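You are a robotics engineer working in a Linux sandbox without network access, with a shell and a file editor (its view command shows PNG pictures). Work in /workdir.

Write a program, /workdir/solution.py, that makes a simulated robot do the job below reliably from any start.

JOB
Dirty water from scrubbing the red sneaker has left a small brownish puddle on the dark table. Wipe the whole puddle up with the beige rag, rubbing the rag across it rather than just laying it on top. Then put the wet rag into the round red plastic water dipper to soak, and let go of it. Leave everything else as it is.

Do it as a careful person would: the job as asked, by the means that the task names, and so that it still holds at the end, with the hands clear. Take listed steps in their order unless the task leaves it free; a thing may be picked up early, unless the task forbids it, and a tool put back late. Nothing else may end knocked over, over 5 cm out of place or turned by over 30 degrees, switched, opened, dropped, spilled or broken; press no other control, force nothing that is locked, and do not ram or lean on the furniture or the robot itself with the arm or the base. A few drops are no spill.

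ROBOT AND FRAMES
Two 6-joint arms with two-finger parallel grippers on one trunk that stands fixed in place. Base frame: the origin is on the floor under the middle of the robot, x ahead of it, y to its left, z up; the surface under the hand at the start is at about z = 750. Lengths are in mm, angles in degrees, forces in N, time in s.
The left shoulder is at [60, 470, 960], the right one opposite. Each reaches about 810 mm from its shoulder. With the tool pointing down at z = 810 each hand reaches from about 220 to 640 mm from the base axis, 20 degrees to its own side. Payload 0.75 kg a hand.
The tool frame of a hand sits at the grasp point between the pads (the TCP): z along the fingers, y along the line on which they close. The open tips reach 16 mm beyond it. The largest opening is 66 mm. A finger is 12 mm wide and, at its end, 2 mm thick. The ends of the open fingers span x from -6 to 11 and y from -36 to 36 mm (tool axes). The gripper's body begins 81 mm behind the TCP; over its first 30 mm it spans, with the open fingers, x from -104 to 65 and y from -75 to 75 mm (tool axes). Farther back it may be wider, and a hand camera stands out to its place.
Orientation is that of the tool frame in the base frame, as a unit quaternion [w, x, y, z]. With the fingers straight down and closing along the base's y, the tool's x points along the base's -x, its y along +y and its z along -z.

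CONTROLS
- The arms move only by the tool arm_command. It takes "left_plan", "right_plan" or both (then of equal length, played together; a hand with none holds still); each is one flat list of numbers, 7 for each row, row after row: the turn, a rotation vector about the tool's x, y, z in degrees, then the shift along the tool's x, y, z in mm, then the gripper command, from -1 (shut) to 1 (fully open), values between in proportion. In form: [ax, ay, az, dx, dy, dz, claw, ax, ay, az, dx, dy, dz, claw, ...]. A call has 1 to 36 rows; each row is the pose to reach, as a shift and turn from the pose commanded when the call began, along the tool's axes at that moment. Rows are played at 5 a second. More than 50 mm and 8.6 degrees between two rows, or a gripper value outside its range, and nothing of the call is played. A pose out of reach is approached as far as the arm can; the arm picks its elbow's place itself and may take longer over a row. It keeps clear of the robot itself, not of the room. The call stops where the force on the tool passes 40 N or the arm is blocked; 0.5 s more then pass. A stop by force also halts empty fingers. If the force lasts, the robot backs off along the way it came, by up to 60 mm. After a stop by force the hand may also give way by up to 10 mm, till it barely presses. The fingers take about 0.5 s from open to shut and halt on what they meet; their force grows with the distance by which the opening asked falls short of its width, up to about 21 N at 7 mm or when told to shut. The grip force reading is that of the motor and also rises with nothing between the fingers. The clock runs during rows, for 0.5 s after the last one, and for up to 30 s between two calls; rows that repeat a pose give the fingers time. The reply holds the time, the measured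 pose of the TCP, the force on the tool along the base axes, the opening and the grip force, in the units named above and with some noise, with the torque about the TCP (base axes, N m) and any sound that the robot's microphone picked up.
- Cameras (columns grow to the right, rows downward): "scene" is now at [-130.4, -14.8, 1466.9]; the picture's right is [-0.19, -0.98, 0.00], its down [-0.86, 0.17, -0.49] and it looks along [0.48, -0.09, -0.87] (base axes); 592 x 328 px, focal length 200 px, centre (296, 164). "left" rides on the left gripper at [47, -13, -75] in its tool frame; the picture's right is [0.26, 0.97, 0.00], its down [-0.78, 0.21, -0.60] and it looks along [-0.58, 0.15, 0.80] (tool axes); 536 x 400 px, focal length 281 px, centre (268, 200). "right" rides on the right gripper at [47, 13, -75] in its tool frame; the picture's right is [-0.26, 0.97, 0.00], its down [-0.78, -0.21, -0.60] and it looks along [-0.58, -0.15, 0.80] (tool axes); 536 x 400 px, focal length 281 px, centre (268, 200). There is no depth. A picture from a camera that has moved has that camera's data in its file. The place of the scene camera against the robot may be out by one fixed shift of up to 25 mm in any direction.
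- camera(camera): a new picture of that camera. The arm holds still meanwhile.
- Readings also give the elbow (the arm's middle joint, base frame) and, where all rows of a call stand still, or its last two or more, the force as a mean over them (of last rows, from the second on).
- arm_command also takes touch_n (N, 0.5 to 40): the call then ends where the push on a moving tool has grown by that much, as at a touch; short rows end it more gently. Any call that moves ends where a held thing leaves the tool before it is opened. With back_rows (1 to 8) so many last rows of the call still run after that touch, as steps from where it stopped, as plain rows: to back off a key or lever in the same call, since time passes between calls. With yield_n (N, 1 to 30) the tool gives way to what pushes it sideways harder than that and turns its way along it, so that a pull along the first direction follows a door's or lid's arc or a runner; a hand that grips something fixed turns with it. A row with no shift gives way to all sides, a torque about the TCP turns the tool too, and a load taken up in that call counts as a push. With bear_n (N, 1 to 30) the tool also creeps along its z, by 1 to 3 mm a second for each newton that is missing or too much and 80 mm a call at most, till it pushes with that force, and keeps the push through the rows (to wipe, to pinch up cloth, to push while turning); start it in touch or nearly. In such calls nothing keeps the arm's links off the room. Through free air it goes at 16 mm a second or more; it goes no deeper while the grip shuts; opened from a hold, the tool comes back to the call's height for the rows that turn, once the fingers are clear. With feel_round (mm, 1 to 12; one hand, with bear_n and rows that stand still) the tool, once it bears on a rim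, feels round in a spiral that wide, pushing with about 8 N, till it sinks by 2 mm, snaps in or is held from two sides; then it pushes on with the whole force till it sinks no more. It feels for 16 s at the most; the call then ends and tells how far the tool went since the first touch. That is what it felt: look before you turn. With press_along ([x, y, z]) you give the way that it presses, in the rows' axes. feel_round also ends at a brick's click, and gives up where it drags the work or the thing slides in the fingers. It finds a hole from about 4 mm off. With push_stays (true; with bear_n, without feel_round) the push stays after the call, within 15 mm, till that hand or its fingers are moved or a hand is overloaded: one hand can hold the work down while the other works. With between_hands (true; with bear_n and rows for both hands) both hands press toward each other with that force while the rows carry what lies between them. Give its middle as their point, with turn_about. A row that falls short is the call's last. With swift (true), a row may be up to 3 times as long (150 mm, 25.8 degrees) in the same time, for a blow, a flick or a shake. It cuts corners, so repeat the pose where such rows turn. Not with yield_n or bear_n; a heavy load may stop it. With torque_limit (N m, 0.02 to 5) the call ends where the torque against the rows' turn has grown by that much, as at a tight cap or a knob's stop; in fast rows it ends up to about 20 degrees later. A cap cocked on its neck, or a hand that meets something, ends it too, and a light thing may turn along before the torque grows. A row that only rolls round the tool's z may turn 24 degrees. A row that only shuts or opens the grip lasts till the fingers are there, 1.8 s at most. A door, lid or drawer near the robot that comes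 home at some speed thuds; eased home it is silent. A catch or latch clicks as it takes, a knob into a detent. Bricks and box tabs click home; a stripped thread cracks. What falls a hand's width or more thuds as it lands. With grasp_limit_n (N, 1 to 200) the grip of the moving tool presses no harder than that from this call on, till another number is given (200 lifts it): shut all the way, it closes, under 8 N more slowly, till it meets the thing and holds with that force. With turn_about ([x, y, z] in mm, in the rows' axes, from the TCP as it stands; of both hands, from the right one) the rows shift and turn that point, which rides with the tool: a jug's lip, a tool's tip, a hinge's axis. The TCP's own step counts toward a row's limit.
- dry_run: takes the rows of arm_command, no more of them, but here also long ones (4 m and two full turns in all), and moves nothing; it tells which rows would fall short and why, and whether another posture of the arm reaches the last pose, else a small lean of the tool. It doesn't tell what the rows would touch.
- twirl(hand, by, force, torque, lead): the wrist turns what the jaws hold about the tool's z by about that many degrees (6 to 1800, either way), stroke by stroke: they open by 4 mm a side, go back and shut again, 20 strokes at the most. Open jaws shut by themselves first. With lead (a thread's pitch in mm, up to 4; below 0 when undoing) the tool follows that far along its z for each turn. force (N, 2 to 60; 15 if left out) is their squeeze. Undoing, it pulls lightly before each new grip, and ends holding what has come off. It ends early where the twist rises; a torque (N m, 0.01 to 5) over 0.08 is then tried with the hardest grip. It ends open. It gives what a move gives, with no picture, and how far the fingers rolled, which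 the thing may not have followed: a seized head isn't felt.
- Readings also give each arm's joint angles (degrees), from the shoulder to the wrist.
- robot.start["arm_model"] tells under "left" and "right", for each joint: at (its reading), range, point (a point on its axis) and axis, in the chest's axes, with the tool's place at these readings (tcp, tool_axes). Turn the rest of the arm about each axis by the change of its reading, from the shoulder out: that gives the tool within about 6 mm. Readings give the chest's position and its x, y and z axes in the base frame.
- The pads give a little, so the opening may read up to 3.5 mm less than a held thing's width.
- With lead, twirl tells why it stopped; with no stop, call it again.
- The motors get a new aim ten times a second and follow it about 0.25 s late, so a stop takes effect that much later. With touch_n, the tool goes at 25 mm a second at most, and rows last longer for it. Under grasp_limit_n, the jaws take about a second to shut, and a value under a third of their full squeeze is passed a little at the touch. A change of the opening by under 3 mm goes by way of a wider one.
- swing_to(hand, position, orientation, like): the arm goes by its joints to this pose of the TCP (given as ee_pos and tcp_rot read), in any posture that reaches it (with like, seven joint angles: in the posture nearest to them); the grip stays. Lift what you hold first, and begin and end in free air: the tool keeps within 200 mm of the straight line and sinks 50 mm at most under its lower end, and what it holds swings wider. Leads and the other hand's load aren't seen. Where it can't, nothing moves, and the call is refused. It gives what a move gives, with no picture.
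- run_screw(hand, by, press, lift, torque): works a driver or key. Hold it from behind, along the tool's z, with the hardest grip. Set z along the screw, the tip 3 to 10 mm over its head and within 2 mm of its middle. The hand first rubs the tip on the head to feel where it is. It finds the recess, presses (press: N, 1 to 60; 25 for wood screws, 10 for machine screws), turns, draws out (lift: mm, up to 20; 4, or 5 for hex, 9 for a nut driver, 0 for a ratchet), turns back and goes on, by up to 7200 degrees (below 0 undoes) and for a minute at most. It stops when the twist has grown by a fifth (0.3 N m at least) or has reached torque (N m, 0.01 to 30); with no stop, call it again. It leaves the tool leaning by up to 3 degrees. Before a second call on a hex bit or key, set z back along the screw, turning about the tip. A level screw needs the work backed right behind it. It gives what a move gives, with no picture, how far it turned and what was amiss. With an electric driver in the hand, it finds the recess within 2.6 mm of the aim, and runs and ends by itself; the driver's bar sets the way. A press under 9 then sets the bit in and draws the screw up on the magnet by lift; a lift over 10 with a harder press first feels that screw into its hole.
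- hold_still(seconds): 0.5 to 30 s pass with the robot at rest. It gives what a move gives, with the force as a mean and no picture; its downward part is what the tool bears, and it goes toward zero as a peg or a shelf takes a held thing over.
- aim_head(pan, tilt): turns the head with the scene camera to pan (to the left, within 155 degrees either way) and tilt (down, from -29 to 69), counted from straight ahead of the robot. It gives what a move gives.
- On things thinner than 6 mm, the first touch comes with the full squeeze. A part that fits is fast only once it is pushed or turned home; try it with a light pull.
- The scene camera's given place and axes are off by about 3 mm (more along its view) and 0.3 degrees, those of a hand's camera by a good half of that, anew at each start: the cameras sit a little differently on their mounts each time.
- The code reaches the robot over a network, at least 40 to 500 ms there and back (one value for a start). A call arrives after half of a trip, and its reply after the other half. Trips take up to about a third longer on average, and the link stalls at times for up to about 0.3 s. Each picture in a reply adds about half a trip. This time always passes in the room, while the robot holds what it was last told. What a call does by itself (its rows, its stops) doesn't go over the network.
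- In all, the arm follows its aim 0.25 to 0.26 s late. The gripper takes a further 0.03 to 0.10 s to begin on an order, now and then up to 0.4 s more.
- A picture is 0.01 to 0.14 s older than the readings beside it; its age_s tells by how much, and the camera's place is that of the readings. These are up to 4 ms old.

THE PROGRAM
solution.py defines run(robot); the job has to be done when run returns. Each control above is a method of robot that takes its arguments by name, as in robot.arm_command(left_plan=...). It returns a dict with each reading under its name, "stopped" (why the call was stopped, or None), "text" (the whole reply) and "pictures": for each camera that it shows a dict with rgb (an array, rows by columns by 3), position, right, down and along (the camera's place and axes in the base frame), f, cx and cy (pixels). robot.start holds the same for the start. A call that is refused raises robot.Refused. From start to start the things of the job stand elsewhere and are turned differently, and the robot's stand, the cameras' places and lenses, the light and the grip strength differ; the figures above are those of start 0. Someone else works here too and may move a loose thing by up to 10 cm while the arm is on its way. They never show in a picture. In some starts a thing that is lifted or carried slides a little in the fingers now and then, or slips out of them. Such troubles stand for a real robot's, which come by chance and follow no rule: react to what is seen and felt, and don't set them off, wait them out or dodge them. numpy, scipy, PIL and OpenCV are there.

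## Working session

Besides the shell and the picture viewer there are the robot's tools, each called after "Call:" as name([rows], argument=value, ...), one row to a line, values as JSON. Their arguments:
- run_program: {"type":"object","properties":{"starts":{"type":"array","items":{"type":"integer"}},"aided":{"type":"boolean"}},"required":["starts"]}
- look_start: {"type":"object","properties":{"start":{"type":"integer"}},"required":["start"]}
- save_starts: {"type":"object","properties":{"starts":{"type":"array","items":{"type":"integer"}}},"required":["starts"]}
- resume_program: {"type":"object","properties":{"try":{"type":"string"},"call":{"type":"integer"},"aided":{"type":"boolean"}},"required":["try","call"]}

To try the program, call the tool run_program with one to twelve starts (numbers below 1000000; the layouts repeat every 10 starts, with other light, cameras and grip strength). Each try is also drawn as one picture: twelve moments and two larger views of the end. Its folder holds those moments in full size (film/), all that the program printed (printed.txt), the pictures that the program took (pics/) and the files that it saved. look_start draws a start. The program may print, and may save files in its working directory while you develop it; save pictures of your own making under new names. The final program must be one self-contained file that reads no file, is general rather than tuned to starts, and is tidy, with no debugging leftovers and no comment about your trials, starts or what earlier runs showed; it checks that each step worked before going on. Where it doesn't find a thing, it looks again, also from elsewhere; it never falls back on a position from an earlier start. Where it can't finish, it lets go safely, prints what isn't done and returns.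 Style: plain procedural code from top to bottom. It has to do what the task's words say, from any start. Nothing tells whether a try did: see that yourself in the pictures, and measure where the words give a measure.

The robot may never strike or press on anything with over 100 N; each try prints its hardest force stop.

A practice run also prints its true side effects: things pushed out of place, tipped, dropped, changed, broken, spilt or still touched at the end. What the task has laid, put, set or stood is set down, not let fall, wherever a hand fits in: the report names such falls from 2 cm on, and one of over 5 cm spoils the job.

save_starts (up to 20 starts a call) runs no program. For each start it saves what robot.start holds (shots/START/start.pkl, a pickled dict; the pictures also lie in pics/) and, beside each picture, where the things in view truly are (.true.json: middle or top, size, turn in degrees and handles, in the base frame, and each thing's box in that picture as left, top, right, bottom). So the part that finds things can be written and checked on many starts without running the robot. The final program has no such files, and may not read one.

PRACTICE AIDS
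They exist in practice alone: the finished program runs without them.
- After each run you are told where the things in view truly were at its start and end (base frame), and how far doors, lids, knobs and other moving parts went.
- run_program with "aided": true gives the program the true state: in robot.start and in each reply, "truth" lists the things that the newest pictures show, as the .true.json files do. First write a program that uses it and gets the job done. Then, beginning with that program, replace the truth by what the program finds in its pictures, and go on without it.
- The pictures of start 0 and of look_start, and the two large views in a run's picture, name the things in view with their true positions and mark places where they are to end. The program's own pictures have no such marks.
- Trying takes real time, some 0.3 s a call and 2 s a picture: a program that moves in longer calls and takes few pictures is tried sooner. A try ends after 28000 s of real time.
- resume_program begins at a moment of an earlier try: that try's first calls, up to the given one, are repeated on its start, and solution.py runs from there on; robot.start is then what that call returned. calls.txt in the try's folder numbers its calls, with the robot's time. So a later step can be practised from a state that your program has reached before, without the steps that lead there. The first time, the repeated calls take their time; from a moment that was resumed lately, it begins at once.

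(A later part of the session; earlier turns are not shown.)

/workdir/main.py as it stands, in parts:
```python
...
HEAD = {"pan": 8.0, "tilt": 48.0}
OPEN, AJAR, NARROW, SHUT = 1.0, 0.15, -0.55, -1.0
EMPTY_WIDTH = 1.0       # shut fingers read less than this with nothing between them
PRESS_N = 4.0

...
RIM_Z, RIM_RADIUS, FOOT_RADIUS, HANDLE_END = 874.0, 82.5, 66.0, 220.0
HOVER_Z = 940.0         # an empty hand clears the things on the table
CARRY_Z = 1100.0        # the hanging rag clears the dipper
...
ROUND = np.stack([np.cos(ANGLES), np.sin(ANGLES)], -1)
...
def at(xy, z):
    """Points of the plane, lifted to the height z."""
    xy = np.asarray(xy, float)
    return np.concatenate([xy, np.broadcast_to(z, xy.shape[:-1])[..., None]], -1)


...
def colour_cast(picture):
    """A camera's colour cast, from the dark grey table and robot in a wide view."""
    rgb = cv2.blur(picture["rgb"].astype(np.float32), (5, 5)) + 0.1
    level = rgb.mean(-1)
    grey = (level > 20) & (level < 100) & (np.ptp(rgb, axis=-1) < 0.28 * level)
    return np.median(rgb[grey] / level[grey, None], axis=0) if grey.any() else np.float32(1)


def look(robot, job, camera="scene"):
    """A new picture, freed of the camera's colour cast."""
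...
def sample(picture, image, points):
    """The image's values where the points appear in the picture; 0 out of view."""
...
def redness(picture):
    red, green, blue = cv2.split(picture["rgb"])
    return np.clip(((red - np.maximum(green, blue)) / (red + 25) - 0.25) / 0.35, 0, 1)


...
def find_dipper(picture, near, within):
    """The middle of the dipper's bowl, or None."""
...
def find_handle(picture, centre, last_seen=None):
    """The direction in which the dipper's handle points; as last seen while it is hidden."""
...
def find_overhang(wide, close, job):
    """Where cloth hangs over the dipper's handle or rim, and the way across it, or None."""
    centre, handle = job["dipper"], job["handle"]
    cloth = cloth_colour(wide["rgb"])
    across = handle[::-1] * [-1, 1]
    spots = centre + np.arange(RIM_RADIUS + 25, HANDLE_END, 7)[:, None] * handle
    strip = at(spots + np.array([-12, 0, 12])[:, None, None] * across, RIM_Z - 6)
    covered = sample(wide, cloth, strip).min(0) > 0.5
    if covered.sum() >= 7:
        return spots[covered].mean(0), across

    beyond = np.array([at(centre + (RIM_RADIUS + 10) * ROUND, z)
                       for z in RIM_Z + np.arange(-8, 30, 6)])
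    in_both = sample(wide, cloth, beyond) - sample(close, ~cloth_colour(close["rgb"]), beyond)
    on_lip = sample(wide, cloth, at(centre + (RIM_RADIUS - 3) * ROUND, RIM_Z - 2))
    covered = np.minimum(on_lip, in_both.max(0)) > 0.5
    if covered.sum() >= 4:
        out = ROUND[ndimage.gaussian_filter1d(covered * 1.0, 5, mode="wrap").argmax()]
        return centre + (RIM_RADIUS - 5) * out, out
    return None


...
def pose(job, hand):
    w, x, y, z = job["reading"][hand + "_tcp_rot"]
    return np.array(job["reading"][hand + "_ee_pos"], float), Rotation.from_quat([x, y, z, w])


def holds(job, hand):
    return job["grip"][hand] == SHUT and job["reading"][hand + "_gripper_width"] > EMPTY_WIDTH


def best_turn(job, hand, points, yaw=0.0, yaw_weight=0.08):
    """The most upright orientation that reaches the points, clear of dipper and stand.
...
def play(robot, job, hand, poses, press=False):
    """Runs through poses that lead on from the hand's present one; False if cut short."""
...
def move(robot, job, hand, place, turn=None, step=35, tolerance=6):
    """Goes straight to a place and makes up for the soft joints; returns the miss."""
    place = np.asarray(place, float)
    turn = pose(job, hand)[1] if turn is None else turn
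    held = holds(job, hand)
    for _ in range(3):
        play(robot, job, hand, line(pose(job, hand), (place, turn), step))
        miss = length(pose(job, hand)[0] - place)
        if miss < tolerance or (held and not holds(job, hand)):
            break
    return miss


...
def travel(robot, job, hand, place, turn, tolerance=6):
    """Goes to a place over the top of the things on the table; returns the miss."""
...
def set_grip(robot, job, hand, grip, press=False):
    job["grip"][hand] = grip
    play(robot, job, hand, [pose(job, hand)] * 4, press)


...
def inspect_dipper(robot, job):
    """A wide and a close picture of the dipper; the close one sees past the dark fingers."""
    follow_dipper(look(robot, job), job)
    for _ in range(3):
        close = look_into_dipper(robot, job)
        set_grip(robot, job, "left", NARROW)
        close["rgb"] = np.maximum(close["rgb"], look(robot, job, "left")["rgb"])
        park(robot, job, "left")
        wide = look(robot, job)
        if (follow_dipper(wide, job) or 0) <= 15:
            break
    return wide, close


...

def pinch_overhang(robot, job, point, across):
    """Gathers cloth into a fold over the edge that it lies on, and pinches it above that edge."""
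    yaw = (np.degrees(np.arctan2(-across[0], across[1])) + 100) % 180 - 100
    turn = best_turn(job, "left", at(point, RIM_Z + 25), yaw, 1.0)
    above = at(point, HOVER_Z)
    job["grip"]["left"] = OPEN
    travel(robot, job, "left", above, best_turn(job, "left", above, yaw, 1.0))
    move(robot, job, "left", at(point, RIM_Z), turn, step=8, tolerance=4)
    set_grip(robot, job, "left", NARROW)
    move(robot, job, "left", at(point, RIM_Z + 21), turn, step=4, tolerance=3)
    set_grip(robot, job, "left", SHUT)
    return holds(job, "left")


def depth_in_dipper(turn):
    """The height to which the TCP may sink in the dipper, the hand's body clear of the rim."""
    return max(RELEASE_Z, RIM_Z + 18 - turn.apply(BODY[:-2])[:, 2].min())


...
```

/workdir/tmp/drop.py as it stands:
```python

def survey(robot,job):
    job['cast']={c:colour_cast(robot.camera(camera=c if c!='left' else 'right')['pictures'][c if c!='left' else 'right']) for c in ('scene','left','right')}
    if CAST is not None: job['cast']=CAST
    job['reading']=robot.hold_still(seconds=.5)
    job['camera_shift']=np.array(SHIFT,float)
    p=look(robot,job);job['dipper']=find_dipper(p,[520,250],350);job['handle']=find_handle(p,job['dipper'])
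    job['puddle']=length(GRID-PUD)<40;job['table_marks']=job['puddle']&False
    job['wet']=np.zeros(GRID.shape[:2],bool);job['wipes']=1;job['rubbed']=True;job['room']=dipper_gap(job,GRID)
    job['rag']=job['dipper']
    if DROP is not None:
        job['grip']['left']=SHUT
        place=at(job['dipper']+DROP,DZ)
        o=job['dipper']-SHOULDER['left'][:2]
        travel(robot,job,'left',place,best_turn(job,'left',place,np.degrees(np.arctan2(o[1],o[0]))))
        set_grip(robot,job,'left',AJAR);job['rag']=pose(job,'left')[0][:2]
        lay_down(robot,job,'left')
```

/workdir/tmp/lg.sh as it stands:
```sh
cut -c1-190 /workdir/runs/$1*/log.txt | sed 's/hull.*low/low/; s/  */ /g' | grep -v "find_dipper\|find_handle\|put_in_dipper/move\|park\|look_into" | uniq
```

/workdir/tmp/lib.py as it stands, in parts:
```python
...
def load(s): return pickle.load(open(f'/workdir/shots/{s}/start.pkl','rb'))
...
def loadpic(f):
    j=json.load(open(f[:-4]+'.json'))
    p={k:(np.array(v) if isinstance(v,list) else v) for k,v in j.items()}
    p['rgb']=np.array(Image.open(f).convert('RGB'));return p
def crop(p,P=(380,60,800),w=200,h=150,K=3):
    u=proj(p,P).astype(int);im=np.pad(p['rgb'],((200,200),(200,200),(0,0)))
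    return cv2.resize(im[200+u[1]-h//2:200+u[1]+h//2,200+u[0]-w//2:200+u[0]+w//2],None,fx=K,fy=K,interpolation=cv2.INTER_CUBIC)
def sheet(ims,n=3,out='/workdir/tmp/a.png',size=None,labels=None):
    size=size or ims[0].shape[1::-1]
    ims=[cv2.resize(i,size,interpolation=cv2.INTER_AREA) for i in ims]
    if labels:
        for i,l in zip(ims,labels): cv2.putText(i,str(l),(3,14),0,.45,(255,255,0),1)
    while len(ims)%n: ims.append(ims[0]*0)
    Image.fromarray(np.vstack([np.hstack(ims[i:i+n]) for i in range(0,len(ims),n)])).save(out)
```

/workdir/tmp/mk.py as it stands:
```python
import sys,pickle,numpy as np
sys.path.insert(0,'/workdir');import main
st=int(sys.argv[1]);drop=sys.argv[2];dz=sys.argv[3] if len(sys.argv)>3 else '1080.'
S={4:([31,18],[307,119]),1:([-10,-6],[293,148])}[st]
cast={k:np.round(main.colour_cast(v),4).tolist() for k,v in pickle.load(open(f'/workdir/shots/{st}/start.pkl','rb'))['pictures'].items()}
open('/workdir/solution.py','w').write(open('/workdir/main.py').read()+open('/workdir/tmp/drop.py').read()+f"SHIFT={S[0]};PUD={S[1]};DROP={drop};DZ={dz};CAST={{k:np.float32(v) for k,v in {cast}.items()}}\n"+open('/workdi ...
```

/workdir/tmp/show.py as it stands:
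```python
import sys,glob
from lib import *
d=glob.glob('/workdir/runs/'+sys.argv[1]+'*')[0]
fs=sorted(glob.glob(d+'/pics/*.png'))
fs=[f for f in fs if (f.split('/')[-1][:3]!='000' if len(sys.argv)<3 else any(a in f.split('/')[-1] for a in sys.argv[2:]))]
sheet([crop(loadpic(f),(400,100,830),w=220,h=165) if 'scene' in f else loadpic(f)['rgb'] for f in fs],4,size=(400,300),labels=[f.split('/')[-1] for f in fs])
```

```bash
cd /workdir && sh tmp/lg.sh 013 | tail -n +4; cd tmp && python show.py 013 && python -c "
from PIL import Image
a=Image.open('a.png');a=a.crop((0,300,1600,a.size[1]));a.resize((1200,a.size[1]*3//4)).save('a.png')"
```

```text
 T scene [345.0, 153.0, 1047.0] top 1138.0 low 916.0
 59.3 l survey/travel/move n=5 aim=[ 471 196 1080] p=[ 471 197 1080] yaw=-19 lean=7 F=[-18 12 -10] w=5.5 
 61.0 l survey/set_grip n=4 aim=[ 471 197 1080] p=[ 473 198 1081] yaw=-20 lean=7 F=[-12 7 -6] w=38.4 
 62.7 l survey/lay_down/set_grip n=4 aim=[ 473 198 1081] p=[ 473 198 1081] yaw=-20 lean=7 F=[-19 12 -11] w=65.8 
 T scene [452.0, 187.0, 825.0] top 888.0 low 754.0
 T left [452.0, 187.0, 825.0] top 888.0 low 754.0
 67.5 l g/locate_rag/inspect_dipper/set_grip n=4 aim=[430 357 939] p=[429 358 939] yaw=-20 lean=1 F=[12 -5 -2] w=14.4 
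 T left [452.0, 187.0, 825.0] top 888.0 low 754.0
 T scene [452.0, 187.0, 825.0] top 888.0 low 754.0
 > find_overhang None
 > rag_in_dipper False
 T scene [452.0, 187.0, 825.0] top 888.0 low 754.0
 > find_rag (array([498., 185.]), np.float64(28700.0))
 T scene [452.0, 187.0, 825.0] top 888.0 low 754.0
 > locate_rag table
 75.3 l pinch_rag/travel/move n=12 aim=[498 185 940] p=[493 190 945] yaw=-79 lean=0 F=[-19 12 -6] w=66.2 
 T scene [452.0, 187.0, 825.0] top 888.0 low 754.0
 > find_rag (array([498., 185.]), np.float64(28725.0))
 77.5 l pinch_rag/move n=5 aim=[498 185 835] p=[500 184 839] yaw=-81 lean=10 F=[-16 12 3] w=65.8 
 79.3 l pinch_rag/move n=5 aim=[498 185 785] p=[500 181 789] yaw=-80 lean=10 F=[ 6 -3 4] w=66.1 
 81.0 l pinch_rag/bear_down n=5 aim=[500 181 789] p=[499 182 771] yaw=-80 lean=10 F=[ 5 -3 5] w=66.1 
 T left [416.0, 194.0, 822.0] top 888.0 low 753.0
 83.8 l lay_down/rise/move n=9 aim=[499 182 990] p=[496 181 963] yaw=-80 lean=2 F=[ 0 0 -8] w=66.1 
 85.0 l lay_down/rise/move n=2 aim=[499 182 990] p=[498 182 989] yaw=-80 lean=2 F=[-1 0 -9] w=66.1 
 T scene [413.0, 194.0, 822.0] top 889.0 low 753.0
 T left [413.0, 194.0, 822.0] top 889.0 low 753.0
 90.1 l g/locate_rag/inspect_dipper/set_grip n=4 aim=[440 353 956] p=[439 353 956] yaw=-20 lean=1 F=[ 9 -3 -3] w=14.2 
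 T left [413.0, 194.0, 822.0] top 889.0 low 753.0
 T scene [413.0, 194.0, 822.0] top 889.0 low 753.0
 > find_overhang None
 > rag_in_dipper False
 T scene [413.0, 194.0, 822.0] top 889.0 low 753.0
 > find_rag (array([450., 182.]), np.float64(26087.5))
 T scene [413.0, 194.0, 822.0] top 889.0 low 753.0
 > locate_rag table
 98.4 l pinch_rag/travel/move n=15 aim=[450 182 940] p=[446 187 943] yaw=-100 lean=0 F=[-16 13 -5] w=65.9 
 T scene [413.0, 194.0, 822.0] top 889.0 low 753.0
 > find_rag (array([450., 182.]), np.float64(26100.0))
 100.7 l pinch_rag/move n=5 aim=[450 182 835] p=[452 180 842] yaw=-100 lean=10 F=[ 5 -4 8] w=65.6 
 101.6 l pinch_rag/move n=1 aim=[450 182 835] p=[450 182 834] yaw=-100 lean=10 F=[-1 2 5] w=65.6 
 103.3 l pinch_rag/move n=5 aim=[450 182 785] p=[448 182 784] yaw=-100 lean=10 F=[ 4 -3 5] w=65.6 
 105.1 l pinch_rag/bear_down n=5 aim=[448 182 784] p=[448 182 770] yaw=-100 lean=10 F=[ 3 -3 5] w=65.6 
 T left [393.0, 209.0, 810.0] top 885.0 low 759.0
 107.9 l lay_down/rise/move n=9 aim=[448 182 990] p=[448 183 964] yaw=-100 lean=12 F=[-1 2 -8] w=65.6 
 109.0 l lay_down/rise/move n=2 aim=[448 182 990] p=[449 183 990] yaw=-100 lean=10 F=[-1 0 -9] w=65.6 
 T scene [388.0, 212.0, 810.0] top 885.0 low 758.0
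 T left [388.0, 212.0, 810.0] top 885.0 low 758.0
 114.8 l g/locate_rag/inspect_dipper/set_grip n=4 aim=[438 352 954] p=[437 353 954] yaw=-20 lean=2 F=[16 -5 1] w=14.7 
 T left [388.0, 212.0, 810.0] top 885.0 low 758.0
 T scene [388.0, 212.0, 810.0] top 885.0 low 758.0
 > find_overhang None
 > rag_in_dipper False
 T scene [388.0, 212.0, 810.0] top 885.0 low 758.0
 > find_rag (array([400., 198.]), np.float64(25318.75))
 T scene [388.0, 212.0, 810.0] top 885.0 low 758.0
 > locate_rag table
 122.4 l pinch_rag/travel/move n=12 aim=[400 198 940] p=[393 204 941] yaw=-79 lean=1 F=[-12 10 -1] w=65.5 
 T scene [388.0, 212.0, 810.0] top 885.0 low 758.0
 > find_rag (array([400., 198.]), np.float64(25162.5))
 124.5 l pinch_rag/move n=5 aim=[400 198 835] p=[404 195 837] yaw=-81 lean=18 F=[-12 14 0] w=65.4 
 126.3 l pinch_rag/move n=5 aim=[400 198 785] p=[403 195 789] yaw=-80 lean=18 F=[ 3 -3 6] w=65.5 
 128.0 l pinch_rag/bear_down n=5 aim=[403 195 789] p=[403 195 778] yaw=-80 lean=18 F=[ 3 -4 5] w=65.5 
 129.7 l pinch_rag/bear_down n=5 aim=[403 195 778] p=[404 195 770] yaw=-80 lean=18 F=[ 2 -2 10] w=65.7 
 T left [381.0, 219.0, 772.0] top 882.0 low 752.0
 132.8 l pinch_rag/set_grip n=4 aim=[404 195 770] p=[404 195 769] yaw=-80 lean=18 F=[-5 5 10] w=8.1 
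 136.3 l put_in_dipper/rise/move n=14 aim=[ 404 195 1100] p=[ 407 192 1077] yaw=-80 lean=3 F=[-1 1 -9] w=8.0 
 137.2 l put_in_dipper/rise/move n=1 aim=[ 404 195 1100] p=[ 405 193 1098] yaw=-80 lean=0 F=[ 0 0 -8] w=8.0 
 T scene [402.0, 194.0, 1005.0] top 1122.0 low 855.0
 T scene [482.0, 333.0, 1006.0] top 1121.0 low 858.0
 T scene [482.0, 333.0, 910.0] top 1024.0 low 763.0
 T scene [479.0, 341.0, 837.0] top 940.0 low 756.0
 153.0 l put_in_dipper/coil_down n=20 aim=[485 337 826] p=[481 340 822] yaw=-109 lean=1 F=[-11 5 2] w=7.6 
 159.3 l put_in_dipper/set_grip n=4 aim=[481 340 822] p=[482 338 823] yaw=-109 lean=1 F=[-8 2 2] w=38.2 
 166.0 l lay_down/set_grip n=4 aim=[486 338 970] p=[486 337 972] yaw=-20 lean=0 F=[-1 1 -9] w=66.0 
 T scene [482.0, 339.0, 784.0] top 836.0 low 757.0
 T left [482.0, 339.0, 784.0] top 836.0 low 757.0
 169.8 l g/locate_rag/inspect_dipper/set_grip n=4 aim=[445 350 955] p=[444 350 954] yaw=-20 lean=1 F=[12 -3 -3] w=14.6 
 T left [482.0, 339.0, 784.0] top 836.0 low 757.0
 T scene [482.0, 339.0, 784.0] top 836.0 low 757.0
 > find_overhang None
 > rag_in_dipper True
 > locate_rag dipper
```

View /workdir/tmp/a.png

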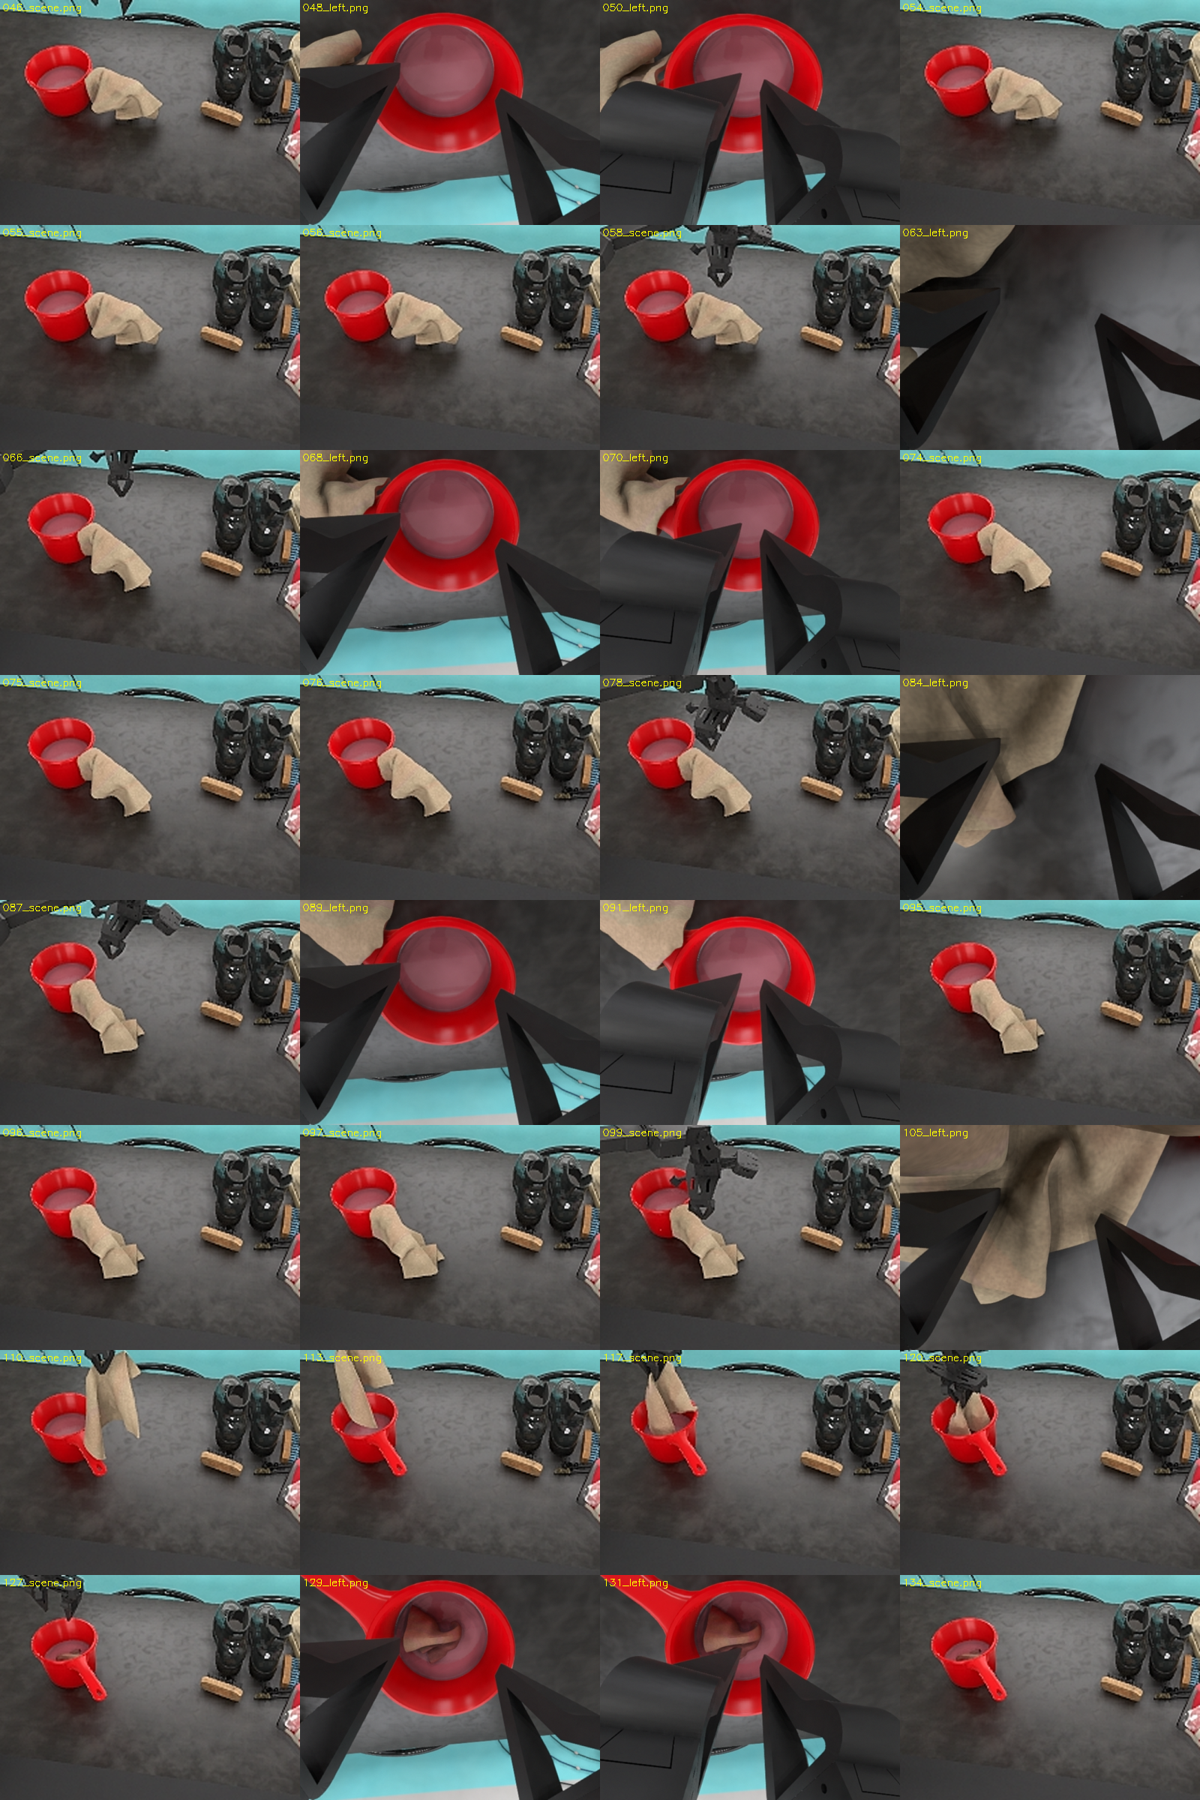

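```bash
cd /workdir && for r in 012 013; do grep "find_handle" runs/${r}_start1/log.txt | awk '{printf $3" "}'; echo; done; grep find_dipper runs/012_start1/log.txt | awk '{printf $3$4" "}'; ls runs/012_start1/film; cat runs/012_start1/printed.txt | head; python - <<'EOF'
import sys,glob;sys.path.insert(0,'tmp')
from lib import *
fs=sorted(glob.glob('runs/012_start1/film/*.png'));print(Image.open(fs[0]).size)
sheet([np.array(Image.open(f).convert('RGB')) for f in fs[2:8]],3,size=(440,300),labels=[f.split('/')[-1] for f in fs[2:8]])
EOF
```

```text
-155 -155 -155 -155 -110 -110 -110 -110 -110 -110 
-155 -155 -155 -155 -155 -150 -150 -150 -150 -160 -160 -160 -160 -145 -140 -140 -140 -140 -140 
[471.346.] [471.346.] [471.346.] [471.346.] [483.425.] [482.424.] [481.423.] [482.424.] [483.425.] [483.425.] 00_52s.png
01_57s.png
02_63s.png
03_69s.png
04_69s.png
05_73s.png
06_86s.png
07_90s.png
08_96s.png
09_101s.png
10_109s.png
11_114s.png
Done: the puddle is wiped up and the rag is in the dipper.
shift [-10.  -6.] wipes 1
(640, 400)
```

View /workdir/tmp/a.png

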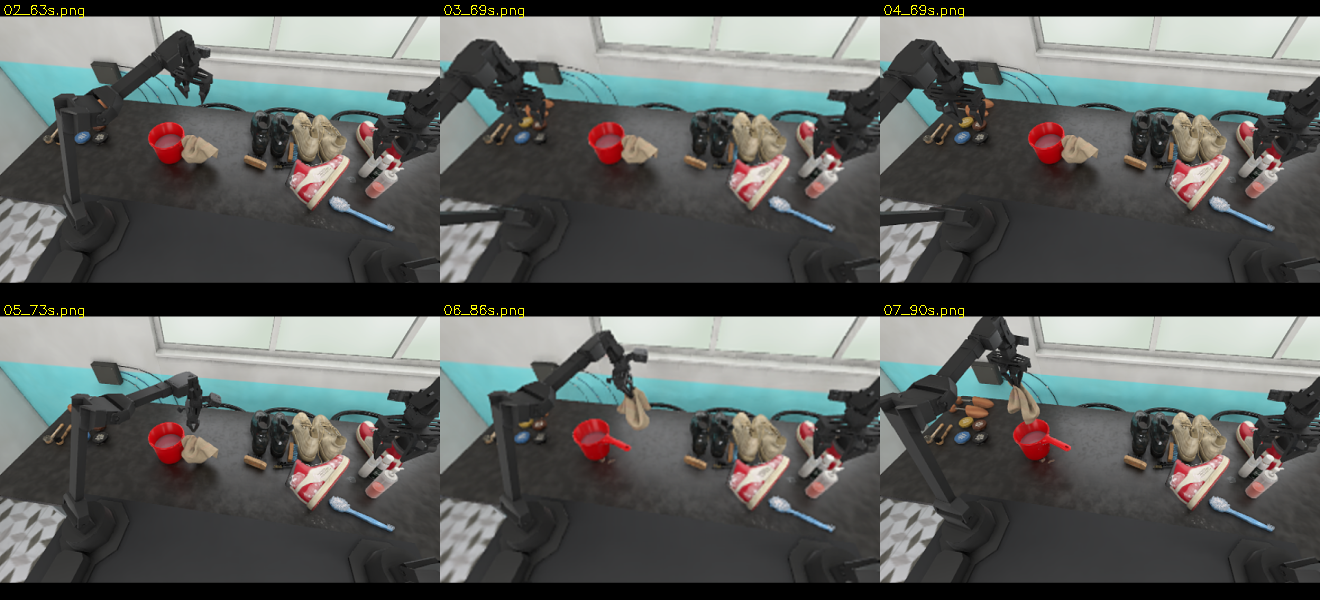

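```bash
cd /workdir && python - <<'EOF'
s=open('main.py').read()
def rep(a,b,n=1):
    global s
    assert s.count(a)==n,(a,s.count(a))
    s=s.replace(a,b)
old=s[s.index('    beyond = np.array([at(centre + (RIM_RADIUS + 10)'):s.index('    if covered.sum() >= 4:')]
rep(old,'''    lip = at(centre + (RIM_RADIUS - 3) * ROUND, RIM_Z - 2)
    beyond = at(centre + (RIM_RADIUS + 10) * ROUND, RIM_Z + 2)
    covered = sample(wide, cloth, np.array([lip, beyond])).min(0) > 0.5
    covered &= sample(close, redness(close), lip) < 0.5
''')
rep('''        set_grip(robot, job, "left", NARROW)
        close["rgb"] = np.maximum(close["rgb"], look(robot, job, "left")["rgb"])
''','')
rep('"""A wide and a close picture of the dipper; the close one sees past the dark fingers."""','"""A wide and a close picture that show the dipper at one and the same place."""')
open('main.py','w').write(s)
s=open('tmp/drop.py').read()
rep("job['handle']=find_handle(p,job['dipper'])","job['handle']=find_handle(p,job['dipper'],ROUND[52])")
open('tmp/drop.py','w').write(s)
EOF
cat > tmp/t6.py <<'EOF'
import sys,glob,re;sys.path.insert(0,'/workdir')
from lib import *
import main as M
for d in sorted(glob.glob('/workdir/runs/0*')):
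    if not any(d.split('/')[-1].startswith(a) for a in sys.argv[1:]): continue
    st=int(d.split('start')[-1]);cast={k:M.colour_cast(loadpic(d+f'/pics/000_{k}.png') if glob.glob(d+f'/pics/000_{k}.png') else load(st)['pictures'][k]) for k in('scene','left')}
    m=re.search(r'shift \[(.*?)\]',open(d+'/printed.txt').read());shift=np.array([float(v) for v in m[1].split()]+[0])
    fs=sorted(glob.glob(d+'/pics/*.png'));o=[];h=None
    for i,f in enumerate(fs[:-1]):
        if 'left' in f and 'scene' in fs[i+1] and '000_' not in f:
            c=loadpic(f);c['rgb']=c['rgb'].astype(np.float32)/cast['left']
            w=loadpic(fs[i+1]);w['rgb']=w['rgb'].astype(np.float32)/cast['scene'];w['position']=w['position']+shift
            if c['position'][2]<980: continue
            D=M.find_dipper(w,[520,250],350);h=M.find_handle(w,D,h);job=dict(dipper=D,handle=h)
            v=M.find_overhang(w,c,job);o.append((f.split('/')[-1][:3],None if v is None else (v[0]-D).round().tolist()))
    print(d[-11:],o)
EOF
cd tmp; python t6.py 005 006 009 010 011; cd ..; python tmp/mk.py 1 "[0,-150]"
```

```text
/005_start1 [('007', None)]
/005_start2 [('007', None), ('080', None)]
/005_start5 [('007', None), ('079', None)]
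/006_start0 [('007', None), ('074', None)]
/006_start1 [('007', None), ('051', None)]
/006_start3 [('007', None), ('054', None)]
/006_start4 [('007', None), ('077', None), ('093', None)]
/006_start6 [('007', None), ('076', None)]
/006_start7 [('007', None), ('079', None)]
/006_start8 [('007', None), ('076', None)]
/006_start9 [('007', None), ('074', None)]
/009_start4 [('074', [-50.0, -59.0]), ('111', None)]
/010_start4 [('074', None), ('109', None)]
/011_start1 [('050', None), ('086', None)]
```

Call:
resume_program(try="006_start1", call=27, aided=true)

```text
start 1: the program ran to its end; ended at 146 s after 65 calls; force stops 0; side effects: dipper was pushed out of place; picture: runs/014_start1/film.png
truly, at the start (base frame, mm): beige rag middle [342.0, -122.0, 767.0], its own corners [[364.0, -101.0, 752.0], [438.0, -111.0, 760.0], [262.0, -225.0, 759.0], [295.0, -59.0, 753.0]], 41% lying open; red water dipper middle [467.0, 283.0, 812.0], turned -98.0 degrees; black-bristled shoe brush middle [481.0, -81.0, 768.0], turned -108.0 degrees; brass wire brush middle [472.0, -251.0, 760.0], turned -83.0 degrees; black detail brush middle [495.0, -274.0, 760.0], turned -85.0 degrees; right red sneaker middle [435.0, -347.0, 801.0], turned -41.0 degrees
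truly, at the end (base frame, mm): beige rag middle [475.0, 291.0, 788.0], its own corners [[421.0, 262.0, 781.0], [459.0, 238.0, 789.0], [464.0, 241.0, 766.0], [451.0, 257.0, 772.0]], 17% lying open; red water dipper middle [546.0, 256.0, 812.0], turned -17.0 degrees; soap pump middle [399.0, -598.0, 912.0], slid to -0.0 (shut 0.0, open 10.0); pump top middle [398.0, -594.0, 823.0], turned -90.0 degrees; right red sneaker middle [435.0, -347.0, 801.0], turned -41.0 degrees; blue scrubbing brush middle [289.0, -503.0, 765.0], turned -111.0 degrees; soap pump bottle middle [398.0, -594.0, 813.0], turned -90.0 degrees; white cleaner spray button middle [492.0, -589.0, 856.0], slid to -0.0 (shut 0.0, open 4.0); clear spray cap middle [492.0, -589.0, 848.0], turned -90.0 degrees; white spray cap middle [489.0, -632.0, 867.0], turned -102.0 degrees; white cleaner spray middle [492.0, -589.0, 798.0], turned -90.0 degrees; brass wire brush middle [472.0, -251.0, 760.0], turned -83.0 degrees; waterproofing spray can middle [489.0, -632.0, 805.0], turned -102.0 degrees; black detail brush middle [495.0, -274.0, 760.0], turned -85.0 degrees; inner lace end middle [597.0, -408.0, 783.0]
truly, parts that move: soap pump slides from 0 (shut) to 10 (open) mm: -0 at the start, -0 to -0 on the way, -0 at the end; white cleaner spray button slides from 0 (shut) to 4 (open) mm: -0 at the start, -0 to -0 on the way, -0 at the end
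Done: the puddle is wiped up and the rag is in the dipper.
shift [-10.  -6.] wipes 1
```

```bash
cd /workdir && sh tmp/lg.sh 014 | tail -n +4 | head -50
```

```text
 T scene [345.0, 153.0, 1047.0] top 1138.0 low 916.0
 59.3 l survey/travel/move n=5 aim=[ 471 196 1080] p=[ 471 198 1080] yaw=-19 lean=7 F=[-18 12 -10] w=5.5 
 61.0 l survey/set_grip n=4 aim=[ 471 198 1080] p=[ 473 198 1081] yaw=-19 lean=7 F=[-19 11 -11] w=38.4 
 62.7 l survey/lay_down/set_grip n=4 aim=[ 473 198 1081] p=[ 473 198 1081] yaw=-20 lean=7 F=[-18 12 -10] w=66.1 
 T scene [453.0, 201.0, 836.0] top 892.0 low 754.0
 T left [453.0, 201.0, 836.0] top 892.0 low 754.0
 T scene [453.0, 201.0, 836.0] top 892.0 low 754.0
 > find_overhang (array([442.60852295, 184.98393238]), array([ 0.98480775, -0.17364818]))
 > locate_rag edge
 72.9 l pinch_overhang/travel/move n=15 aim=[443 185 940] p=[442 191 942] yaw=-99 lean=0 F=[-16 12 -4] w=66.1 
 73.8 l pinch_overhang/travel/move n=1 aim=[443 185 940] p=[442 185 940] yaw=-100 lean=0 F=[-15 12 -3] w=66.1 
 76.3 l pinch_overhang/move n=9 aim=[443 185 874] p=[445 181 879] yaw=-100 lean=1 F=[ 3 -1 6] w=66.1 
 77.3 l pinch_overhang/move n=1 aim=[443 185 874] p=[441 182 874] yaw=-100 lean=0 F=[ 3 -2 6] w=66.1 
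 79.0 l pinch_overhang/set_grip n=4 aim=[441 182 874] p=[441 183 873] yaw=-101 lean=0 F=[ 6 -5 8] w=33.3 
 80.9 l pinch_overhang/move n=6 aim=[443 185 895] p=[438 186 877] yaw=-101 lean=2 F=[-5 2 -8] w=33.3 
 82.7 l pinch_overhang/move n=5 aim=[443 185 895] p=[443 189 886] yaw=-99 lean=1 F=[ 9 -5 -9] w=33.1 
 84.0 l pinch_overhang/move n=3 aim=[443 185 895] p=[444 188 893] yaw=-99 lean=1 F=[12 -7 -8] w=33.1 
 85.5 l pinch_overhang/set_grip n=4 aim=[444 188 893] p=[444 188 893] yaw=-99 lean=1 F=[12 -8 -8] w=32.9 
 87.7 l put_in_dipper/rise/move n=9 aim=[ 444 188 1100] p=[ 442 187 1028] yaw=-100 lean=9 F=[ 4 -2 6] w=0.0 stopped in row 8 (left hand): the held thing left the tool; the comma
 89.6 l lay_down/set_grip n=4 aim=[ 442 187 1028] p=[ 442 187 1026] yaw=-100 lean=9 F=[ 4 -2 5] w=66.0 
 T scene [519.0, 139.0, 766.0] top 800.0 low 753.0
 T left [519.0, 139.0, 766.0] top 800.0 low 753.0
 T scene [519.0, 139.0, 766.0] top 800.0 low 753.0
 > find_overhang None
 > rag_in_dipper False
 T scene [519.0, 139.0, 766.0] top 800.0 low 753.0
 > find_rag (array([490., 108.]), np.float64(22987.5))
 T scene [519.0, 139.0, 766.0] top 800.0 low 753.0
 > locate_rag table
 101.4 l pinch_rag/travel/move n=14 aim=[490 108 940] p=[487 114 945] yaw=-80 lean=9 F=[-19 15 -5] w=66.0 
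 T scene [519.0, 139.0, 766.0] top 800.0 low 753.0
 > find_rag (array([490., 108.]), np.float64(22831.25))
 103.5 l pinch_rag/move n=5 aim=[490 108 835] p=[490 105 834] yaw=-80 lean=1 F=[-21 18 0] w=66.0 
 105.2 l pinch_rag/move n=5 aim=[490 108 785] p=[493 104 790] yaw=-80 lean=1 F=[ 6 -3 6] w=66.0 
 107.0 l pinch_rag/bear_down n=5 aim=[493 104 790] p=[493 104 775] yaw=-80 lean=1 F=[ 5 -3 4] w=66.0 
 108.7 l pinch_rag/bear_down n=5 aim=[493 104 775] p=[494 103 771] yaw=-80 lean=1 F=[ 3 -1 12] w=66.0 
 T left [519.0, 138.0, 764.0] top 794.0 low 753.0
 112.0 l pinch_rag/set_grip n=4 aim=[494 103 771] p=[494 102 770] yaw=-80 lean=1 F=[-2 1 8] w=7.4 
 115.5 l put_in_dipper/rise/move n=14 aim=[ 494 102 1100] p=[ 497 98 1065] yaw=-80 lean=35 F=[ 1 -2 -8] w=7.3 
 116.6 l put_in_dipper/rise/move n=2 aim=[ 494 102 1100] p=[ 493 103 1102] yaw=-80 lean=38 F=[ 9 -5 -2] w=7.3 
 T scene [492.0, 102.0, 1030.0] top 1127.0 low 942.0
 T scene [459.0, 280.0, 1036.0] top 1116.0 low 952.0
 T scene [458.0, 278.0, 935.0] top 1014.0 low 850.0
 T scene [457.0, 280.0, 856.0] top 934.0 low 774.0
 131.1 l put_in_dipper/coil_down n=19 aim=[473 270 826] p=[473 275 826] yaw=-119 lean=1 F=[-14 7 3] w=7.3 
 132.8 l put_in_dipper/set_grip n=4 aim=[473 275 826] p=[473 274 826] yaw=-119 lean=1 F=[-9 5 3] w=38.2 
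 140.6 l lay_down/set_grip n=4 aim=[473 268 970] p=[473 268 971] yaw=-30 lean=0 F=[ 0 2 -8] w=66.0 
 T scene [475.0, 291.0, 788.0] top 839.0 low 766.0
 T left [475.0, 291.0, 788.0] top 839.0 low 766.0
 T scene [475.0, 291.0, 788.0] top 839.0 low 766.0
```

```bash
cd /workdir && python - <<'EOF'
s=open('main.py').read()
def rep(a,b,n=1):
    global s
    assert s.count(a)==n,(a,s.count(a))
    s=s.replace(a,b)
rep('OPEN, AJAR, NARROW, SHUT = 1.0, 0.15, -0.55, -1.0\n','OPEN, AJAR, SHUT = 1.0, 0.15, -1.0\nOPEN_WIDTH = 66.0\n')
rep('HOVER_Z = 940.0 ','RIM_WIDTH, HANDLE_WIDTH = 4.0, 30.0\nHOVER_Z = 940.0 ')
rep('''"""Where cloth hangs over the dipper's handle or rim, and the way across it, or None."""''','''"""Where cloth hangs over handle or rim, the way across that edge and its width, or None."""''')
rep('return spots[covered].mean(0), across','return spots[covered].mean(0), across, HANDLE_WIDTH')
rep('* out, out\n','* out, out, RIM_WIDTH\n')
old=s[s.index('def pinch_overhang'):s.index('def depth_in_dipper')]
rep(old,'''def pinch_overhang(robot, job, point, across, edge_width):
    """Gathers cloth into a loose fold over the edge that it lies on, and pinches the fold's top."""
    yaw = (np.degrees(np.arctan2(-across[0], across[1])) + 100) % 180 - 100
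    turn = best_turn(job, "left", at(point, RIM_Z + 25), yaw, 1.0)
    above = at(point, HOVER_Z)
    job["grip"]["left"] = OPEN
    travel(robot, job, "left", above, best_turn(job, "left", above, yaw, 1.0))
    move(robot, job, "left", at(point, RIM_Z), turn, step=8, tolerance=4)
    for gap in edge_width + np.array([12, 22, 32]):
        set_grip(robot, job, "left", 2 * gap / OPEN_WIDTH - 1)
        if job["reading"]["left_gripper_width"] < gap + 1:
            break
    move(robot, job, "left", at(point, RIM_Z + 21), turn, step=4, tolerance=3)
    set_grip(robot, job, "left", SHUT)
    if job["reading"]["left_gripper_width"] > FOLD_WIDTH:
        set_grip(robot, job, "left", OPEN)
    return holds(job, "left")


''')
rep('PRESS_N = 4.0','FOLD_WIDTH = 22.0       # and less than this with cloth alone\nPRESS_N = 4.0')
rep('''    play(robot, job, hand, [pose(job, hand)] * 4, press)
''','''    for _ in range(3):
        if play(robot, job, hand, [pose(job, hand)] * 4, press):
            break
''')
open('main.py','w').write(s)
EOF
python tmp/mk.py 1 "[0,-150]"
```

```text
(no output)
```

Call:
resume_program(try="006_start1", call=27, aided=true)

```text
start 1: the program ran to its end; ended at 399 s after 218 calls; force stops 0; side effects: none; picture: runs/015_start1/film.png
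truly, at the start (base frame, mm): beige rag middle [342.0, -122.0, 767.0], its own corners [[364.0, -101.0, 752.0], [438.0, -111.0, 760.0], [262.0, -225.0, 759.0], [295.0, -59.0, 753.0]], 41% lying open; red water dipper middle [467.0, 283.0, 812.0], turned -98.0 degrees; black-bristled shoe brush middle [481.0, -81.0, 768.0], turned -108.0 degrees; brass wire brush middle [472.0, -251.0, 760.0], turned -83.0 degrees; black detail brush middle [495.0, -274.0, 760.0], turned -85.0 degrees; right red sneaker middle [435.0, -347.0, 801.0], turned -41.0 degrees
truly, at the end (base frame, mm): beige rag middle [478.0, 342.0, 784.0], its own corners [[441.0, 354.0, 757.0], [419.0, 359.0, 757.0], [494.0, 357.0, 766.0], [517.0, 313.0, 758.0]], 18% lying open; red water dipper middle [462.0, 284.0, 812.0], turned -102.0 degrees; soap pump middle [399.0, -598.0, 912.0], slid to -0.0 (shut 0.0, open 10.0); pump top middle [398.0, -594.0, 823.0], turned -90.0 degrees; right red sneaker middle [435.0, -347.0, 801.0], turned -41.0 degrees; blue scrubbing brush middle [289.0, -503.0, 765.0], turned -111.0 degrees; soap pump bottle middle [398.0, -594.0, 813.0], turned -90.0 degrees; white cleaner spray button middle [492.0, -589.0, 856.0], slid to -0.0 (shut 0.0, open 4.0); clear spray cap middle [492.0, -589.0, 848.0], turned -90.0 degrees; white spray cap middle [489.0, -632.0, 867.0], turned -102.0 degrees; white cleaner spray middle [492.0, -589.0, 798.0], turned -90.0 degrees; brass wire brush middle [472.0, -251.0, 760.0], turned -83.0 degrees; waterproofing spray can middle [489.0, -632.0, 805.0], turned -102.0 degrees; black detail brush middle [495.0, -274.0, 760.0], turned -85.0 degrees; inner lace end middle [597.0, -408.0, 783.0]
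truly, parts that move: soap pump slides from 0 (shut) to 10 (open) mm: -0 at the start, -0 to -0 on the way, -0 at the end; white cleaner spray button slides from 0 (shut) to 4 (open) mm: -0 at the start, -0 to -0 on the way, -0 at the end
Done: the puddle is wiped up and the rag is in the dipper.
shift [-10.  -6.] wipes 1
```

```bash
cd /workdir && sh tmp/lg.sh 015 | tail -n +8 | head -50
```

```text
 T scene [451.0, 192.0, 827.0] top 889.0 low 754.0
 T left [451.0, 192.0, 827.0] top 889.0 low 754.0
 T scene [451.0, 192.0, 827.0] top 889.0 low 754.0
 > find_overhang (array([442.60852295, 184.98393238]), array([ 0.98480775, -0.17364818]), 30.0)
 > locate_rag edge
 72.7 l pinch_overhang/travel/move n=15 aim=[443 185 940] p=[440 188 942] yaw=-99 lean=0 F=[-14 11 -4] w=65.8 
 75.2 l pinch_overhang/move n=9 aim=[443 185 874] p=[445 182 879] yaw=-100 lean=1 F=[ 3 -2 6] w=65.8 
 76.1 l pinch_overhang/move n=1 aim=[443 185 874] p=[442 184 873] yaw=-100 lean=0 F=[ 4 -4 6] w=65.8 
 78.1 l pinch_overhang/set_grip n=4 aim=[442 184 873] p=[442 185 872] yaw=-100 lean=0 F=[-5 2 3] w=42.0 
 80.0 l pinch_overhang/move n=6 aim=[443 185 895] p=[440 188 880] yaw=-100 lean=2 F=[-6 5 -6] w=42.0 
 81.7 l pinch_overhang/move n=5 aim=[443 185 895] p=[441 185 888] yaw=-99 lean=1 F=[-1 0 -8] w=42.1 
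 82.8 l pinch_overhang/move n=2 aim=[443 185 895] p=[443 185 897] yaw=-100 lean=0 F=[ 7 -4 -5] w=42.1 
 84.7 l pinch_overhang/set_grip n=4 aim=[443 185 897] p=[443 184 897] yaw=-100 lean=0 F=[ 7 -5 -4] w=0.0 
 86.2 l pinch_overhang/set_grip n=4 aim=[443 184 897] p=[443 184 898] yaw=-100 lean=0 F=[ 6 -5 -3] w=0.0 
 88.1 l lay_down/set_grip n=4 aim=[443 184 898] p=[444 184 898] yaw=-100 lean=1 F=[ 8 -5 -4] w=65.9 
 89.7 l lay_down/rise/move n=4 aim=[444 184 990] p=[442 186 986] yaw=-100 lean=0 F=[ 1 1 -8] w=65.9 
 T scene [443.0, 194.0, 826.0] top 888.0 low 755.0
 T left [443.0, 194.0, 826.0] top 888.0 low 755.0
 T scene [443.0, 194.0, 826.0] top 888.0 low 755.0
 > find_overhang (array([444.43182882, 195.32441379]), array([ 0.98480775, -0.17364818]), 30.0)
 > locate_rag edge
 100.6 l pinch_overhang/travel/move n=15 aim=[444 195 940] p=[442 203 945] yaw=-99 lean=1 F=[-15 11 -4] w=65.9 
 101.5 l pinch_overhang/travel/move n=1 aim=[444 195 940] p=[444 196 939] yaw=-100 lean=1 F=[-14 10 -2] w=65.9 
 104.0 l pinch_overhang/move n=9 aim=[444 195 874] p=[449 189 878] yaw=-100 lean=1 F=[ 4 -2 7] w=65.9 
 105.1 l pinch_overhang/move n=2 aim=[444 195 874] p=[444 193 871] yaw=-100 lean=0 F=[ 4 -3 4] w=65.9 
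 106.9 l pinch_overhang/set_grip n=4 aim=[444 193 871] p=[443 194 870] yaw=-100 lean=0 F=[ 2 -2 4] w=41.8 
 109.0 l pinch_overhang/move n=7 aim=[444 195 895] p=[440 199 878] yaw=-100 lean=2 F=[ 9 -6 -4] w=42.1 
 110.7 l pinch_overhang/move n=5 aim=[444 195 895] p=[444 196 893] yaw=-100 lean=0 F=[ 1 -1 -9] w=41.8 
 112.6 l pinch_overhang/set_grip n=4 aim=[444 196 893] p=[445 196 897] yaw=-100 lean=0 F=[ 2 -2 0] w=0.0 
 114.1 l pinch_overhang/set_grip n=4 aim=[445 196 897] p=[445 196 897] yaw=-100 lean=0 F=[ 4 -3 0] w=0.0 
 116.0 l lay_down/set_grip n=4 aim=[445 196 897] p=[445 196 898] yaw=-100 lean=0 F=[ 14 -10 -2] w=66.0 
 117.6 l lay_down/rise/move n=4 aim=[445 196 990] p=[444 197 984] yaw=-100 lean=0 F=[ 0 0 -8] w=66.0 
 T scene [442.0, 195.0, 823.0] top 885.0 low 755.0
 T left [442.0, 195.0, 823.0] top 885.0 low 755.0
 T scene [442.0, 195.0, 823.0] top 885.0 low 755.0
 > find_overhang (array([445.64736606, 202.21806806]), array([ 0.98480775, -0.17364818]), 30.0)
 > locate_rag edge
 128.6 l pinch_overhang/travel/move n=15 aim=[446 202 940] p=[446 209 945] yaw=-99 lean=1 F=[-15 10 -5] w=66.0 
 129.6 l pinch_overhang/travel/move n=1 aim=[446 202 940] p=[446 202 940] yaw=-100 lean=0 F=[-14 12 -2] w=66.0 
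 132.1 l pinch_overhang/move n=9 aim=[446 202 874] p=[448 198 878] yaw=-100 lean=1 F=[ 3 -1 6] w=66.0 
 133.1 l pinch_overhang/move n=1 aim=[446 202 874] p=[444 201 873] yaw=-100 lean=0 F=[ 0 -2 5] w=66.0 
 134.9 l pinch_overhang/set_grip n=4 aim=[444 201 873] p=[443 201 871] yaw=-100 lean=0 F=[ 4 -3 5] w=42.0 
 137.0 l pinch_overhang/move n=7 aim=[446 202 895] p=[442 205 879] yaw=-100 lean=2 F=[-4 2 -7] w=41.7 
 138.7 l pinch_overhang/move n=5 aim=[446 202 895] p=[446 204 891] yaw=-100 lean=1 F=[ 6 -4 -6] w=41.9 
 139.9 l pinch_overhang/move n=2 aim=[446 202 895] p=[446 203 894] yaw=-100 lean=0 F=[ 2 -1 -8] w=41.9 
 141.6 l pinch_overhang/set_grip n=4 aim=[446 203 894] p=[448 202 897] yaw=-100 lean=0 F=[ 6 -5 0] w=0.0 
 143.2 l pinch_overhang/set_grip n=4 aim=[448 202 897] p=[448 202 898] yaw=-100 lean=0 F=[ 6 -3 0] w=0.0 
 145.1 l lay_down/set_grip n=4 aim=[448 202 898] p=[448 202 898] yaw=-100 lean=1 F=[10 -6 -3] w=65.3 
 146.6 l lay_down/rise/move n=4 aim=[448 202 990] p=[448 202 986] yaw=-100 lean=0 F=[ 1 1 -8] w=65.3 
 T scene [441.0, 196.0, 822.0] top 884.0 low 755.0
```

```bash
cd /workdir && sh tmp/lg.sh 015 | grep "pinch_.*set_grip\|locate_rag" | cut -c1-120 | tail -9; python - <<'EOF'
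s=open('main.py').read()
def rep(a,b,n=1):
    global s
    assert s.count(a)==n,(a,s.count(a))
    s=s.replace(a,b)
old=s[s.index('    for gap in edge_width + np.array'):s.index('def depth_in_dipper')]
rep(old,'''    loose = 2 * (edge_width + 13) / OPEN_WIDTH - 1
    for z in RIM_Z + np.array([17] if edge_width < FOLD_WIDTH else [12, 15, 18, 21]):
        set_grip(robot, job, "left", loose)
        move(robot, job, "left", at(point, z), turn, step=4, tolerance=4)
        set_grip(robot, job, "left", SHUT)
        if job["reading"]["left_gripper_width"] < FOLD_WIDTH:
            return holds(job, "left")
    set_grip(robot, job, "left", OPEN)
    return False


''')
open('main.py','w').write(s)
EOF
python tmp/mk.py 1 "[0,-150]"
```

```text
 313.9 l pinch_overhang/set_grip n=4 aim=[448 203 897] p=[448 203 898] yaw=-100 lean=1 F=[ 1 -1 -7] w=0.0 
 > locate_rag edge
 334.6 l pinch_overhang/set_grip n=4 aim=[445 203 874] p=[445 204 873] yaw=-100 lean=1 F=[ 0 -1 4] w=42.0 
 341.0 l pinch_overhang/set_grip n=4 aim=[448 206 898] p=[448 206 900] yaw=-100 lean=1 F=[ 6 -4 -5] w=0.1 
 342.5 l pinch_overhang/set_grip n=4 aim=[448 206 900] p=[448 205 900] yaw=-100 lean=1 F=[ 6 -5 -4] w=0.1 
 > locate_rag edge
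 363.2 l pinch_overhang/set_grip n=4 aim=[448 201 873] p=[446 202 870] yaw=-100 lean=0 F=[0 0 3] w=41.8 
 368.7 l pinch_overhang/set_grip n=4 aim=[444 200 894] p=[445 199 895] yaw=-100 lean=0 F=[ 3 -2 -1] w=3.1 
 > locate_rag dipper
```

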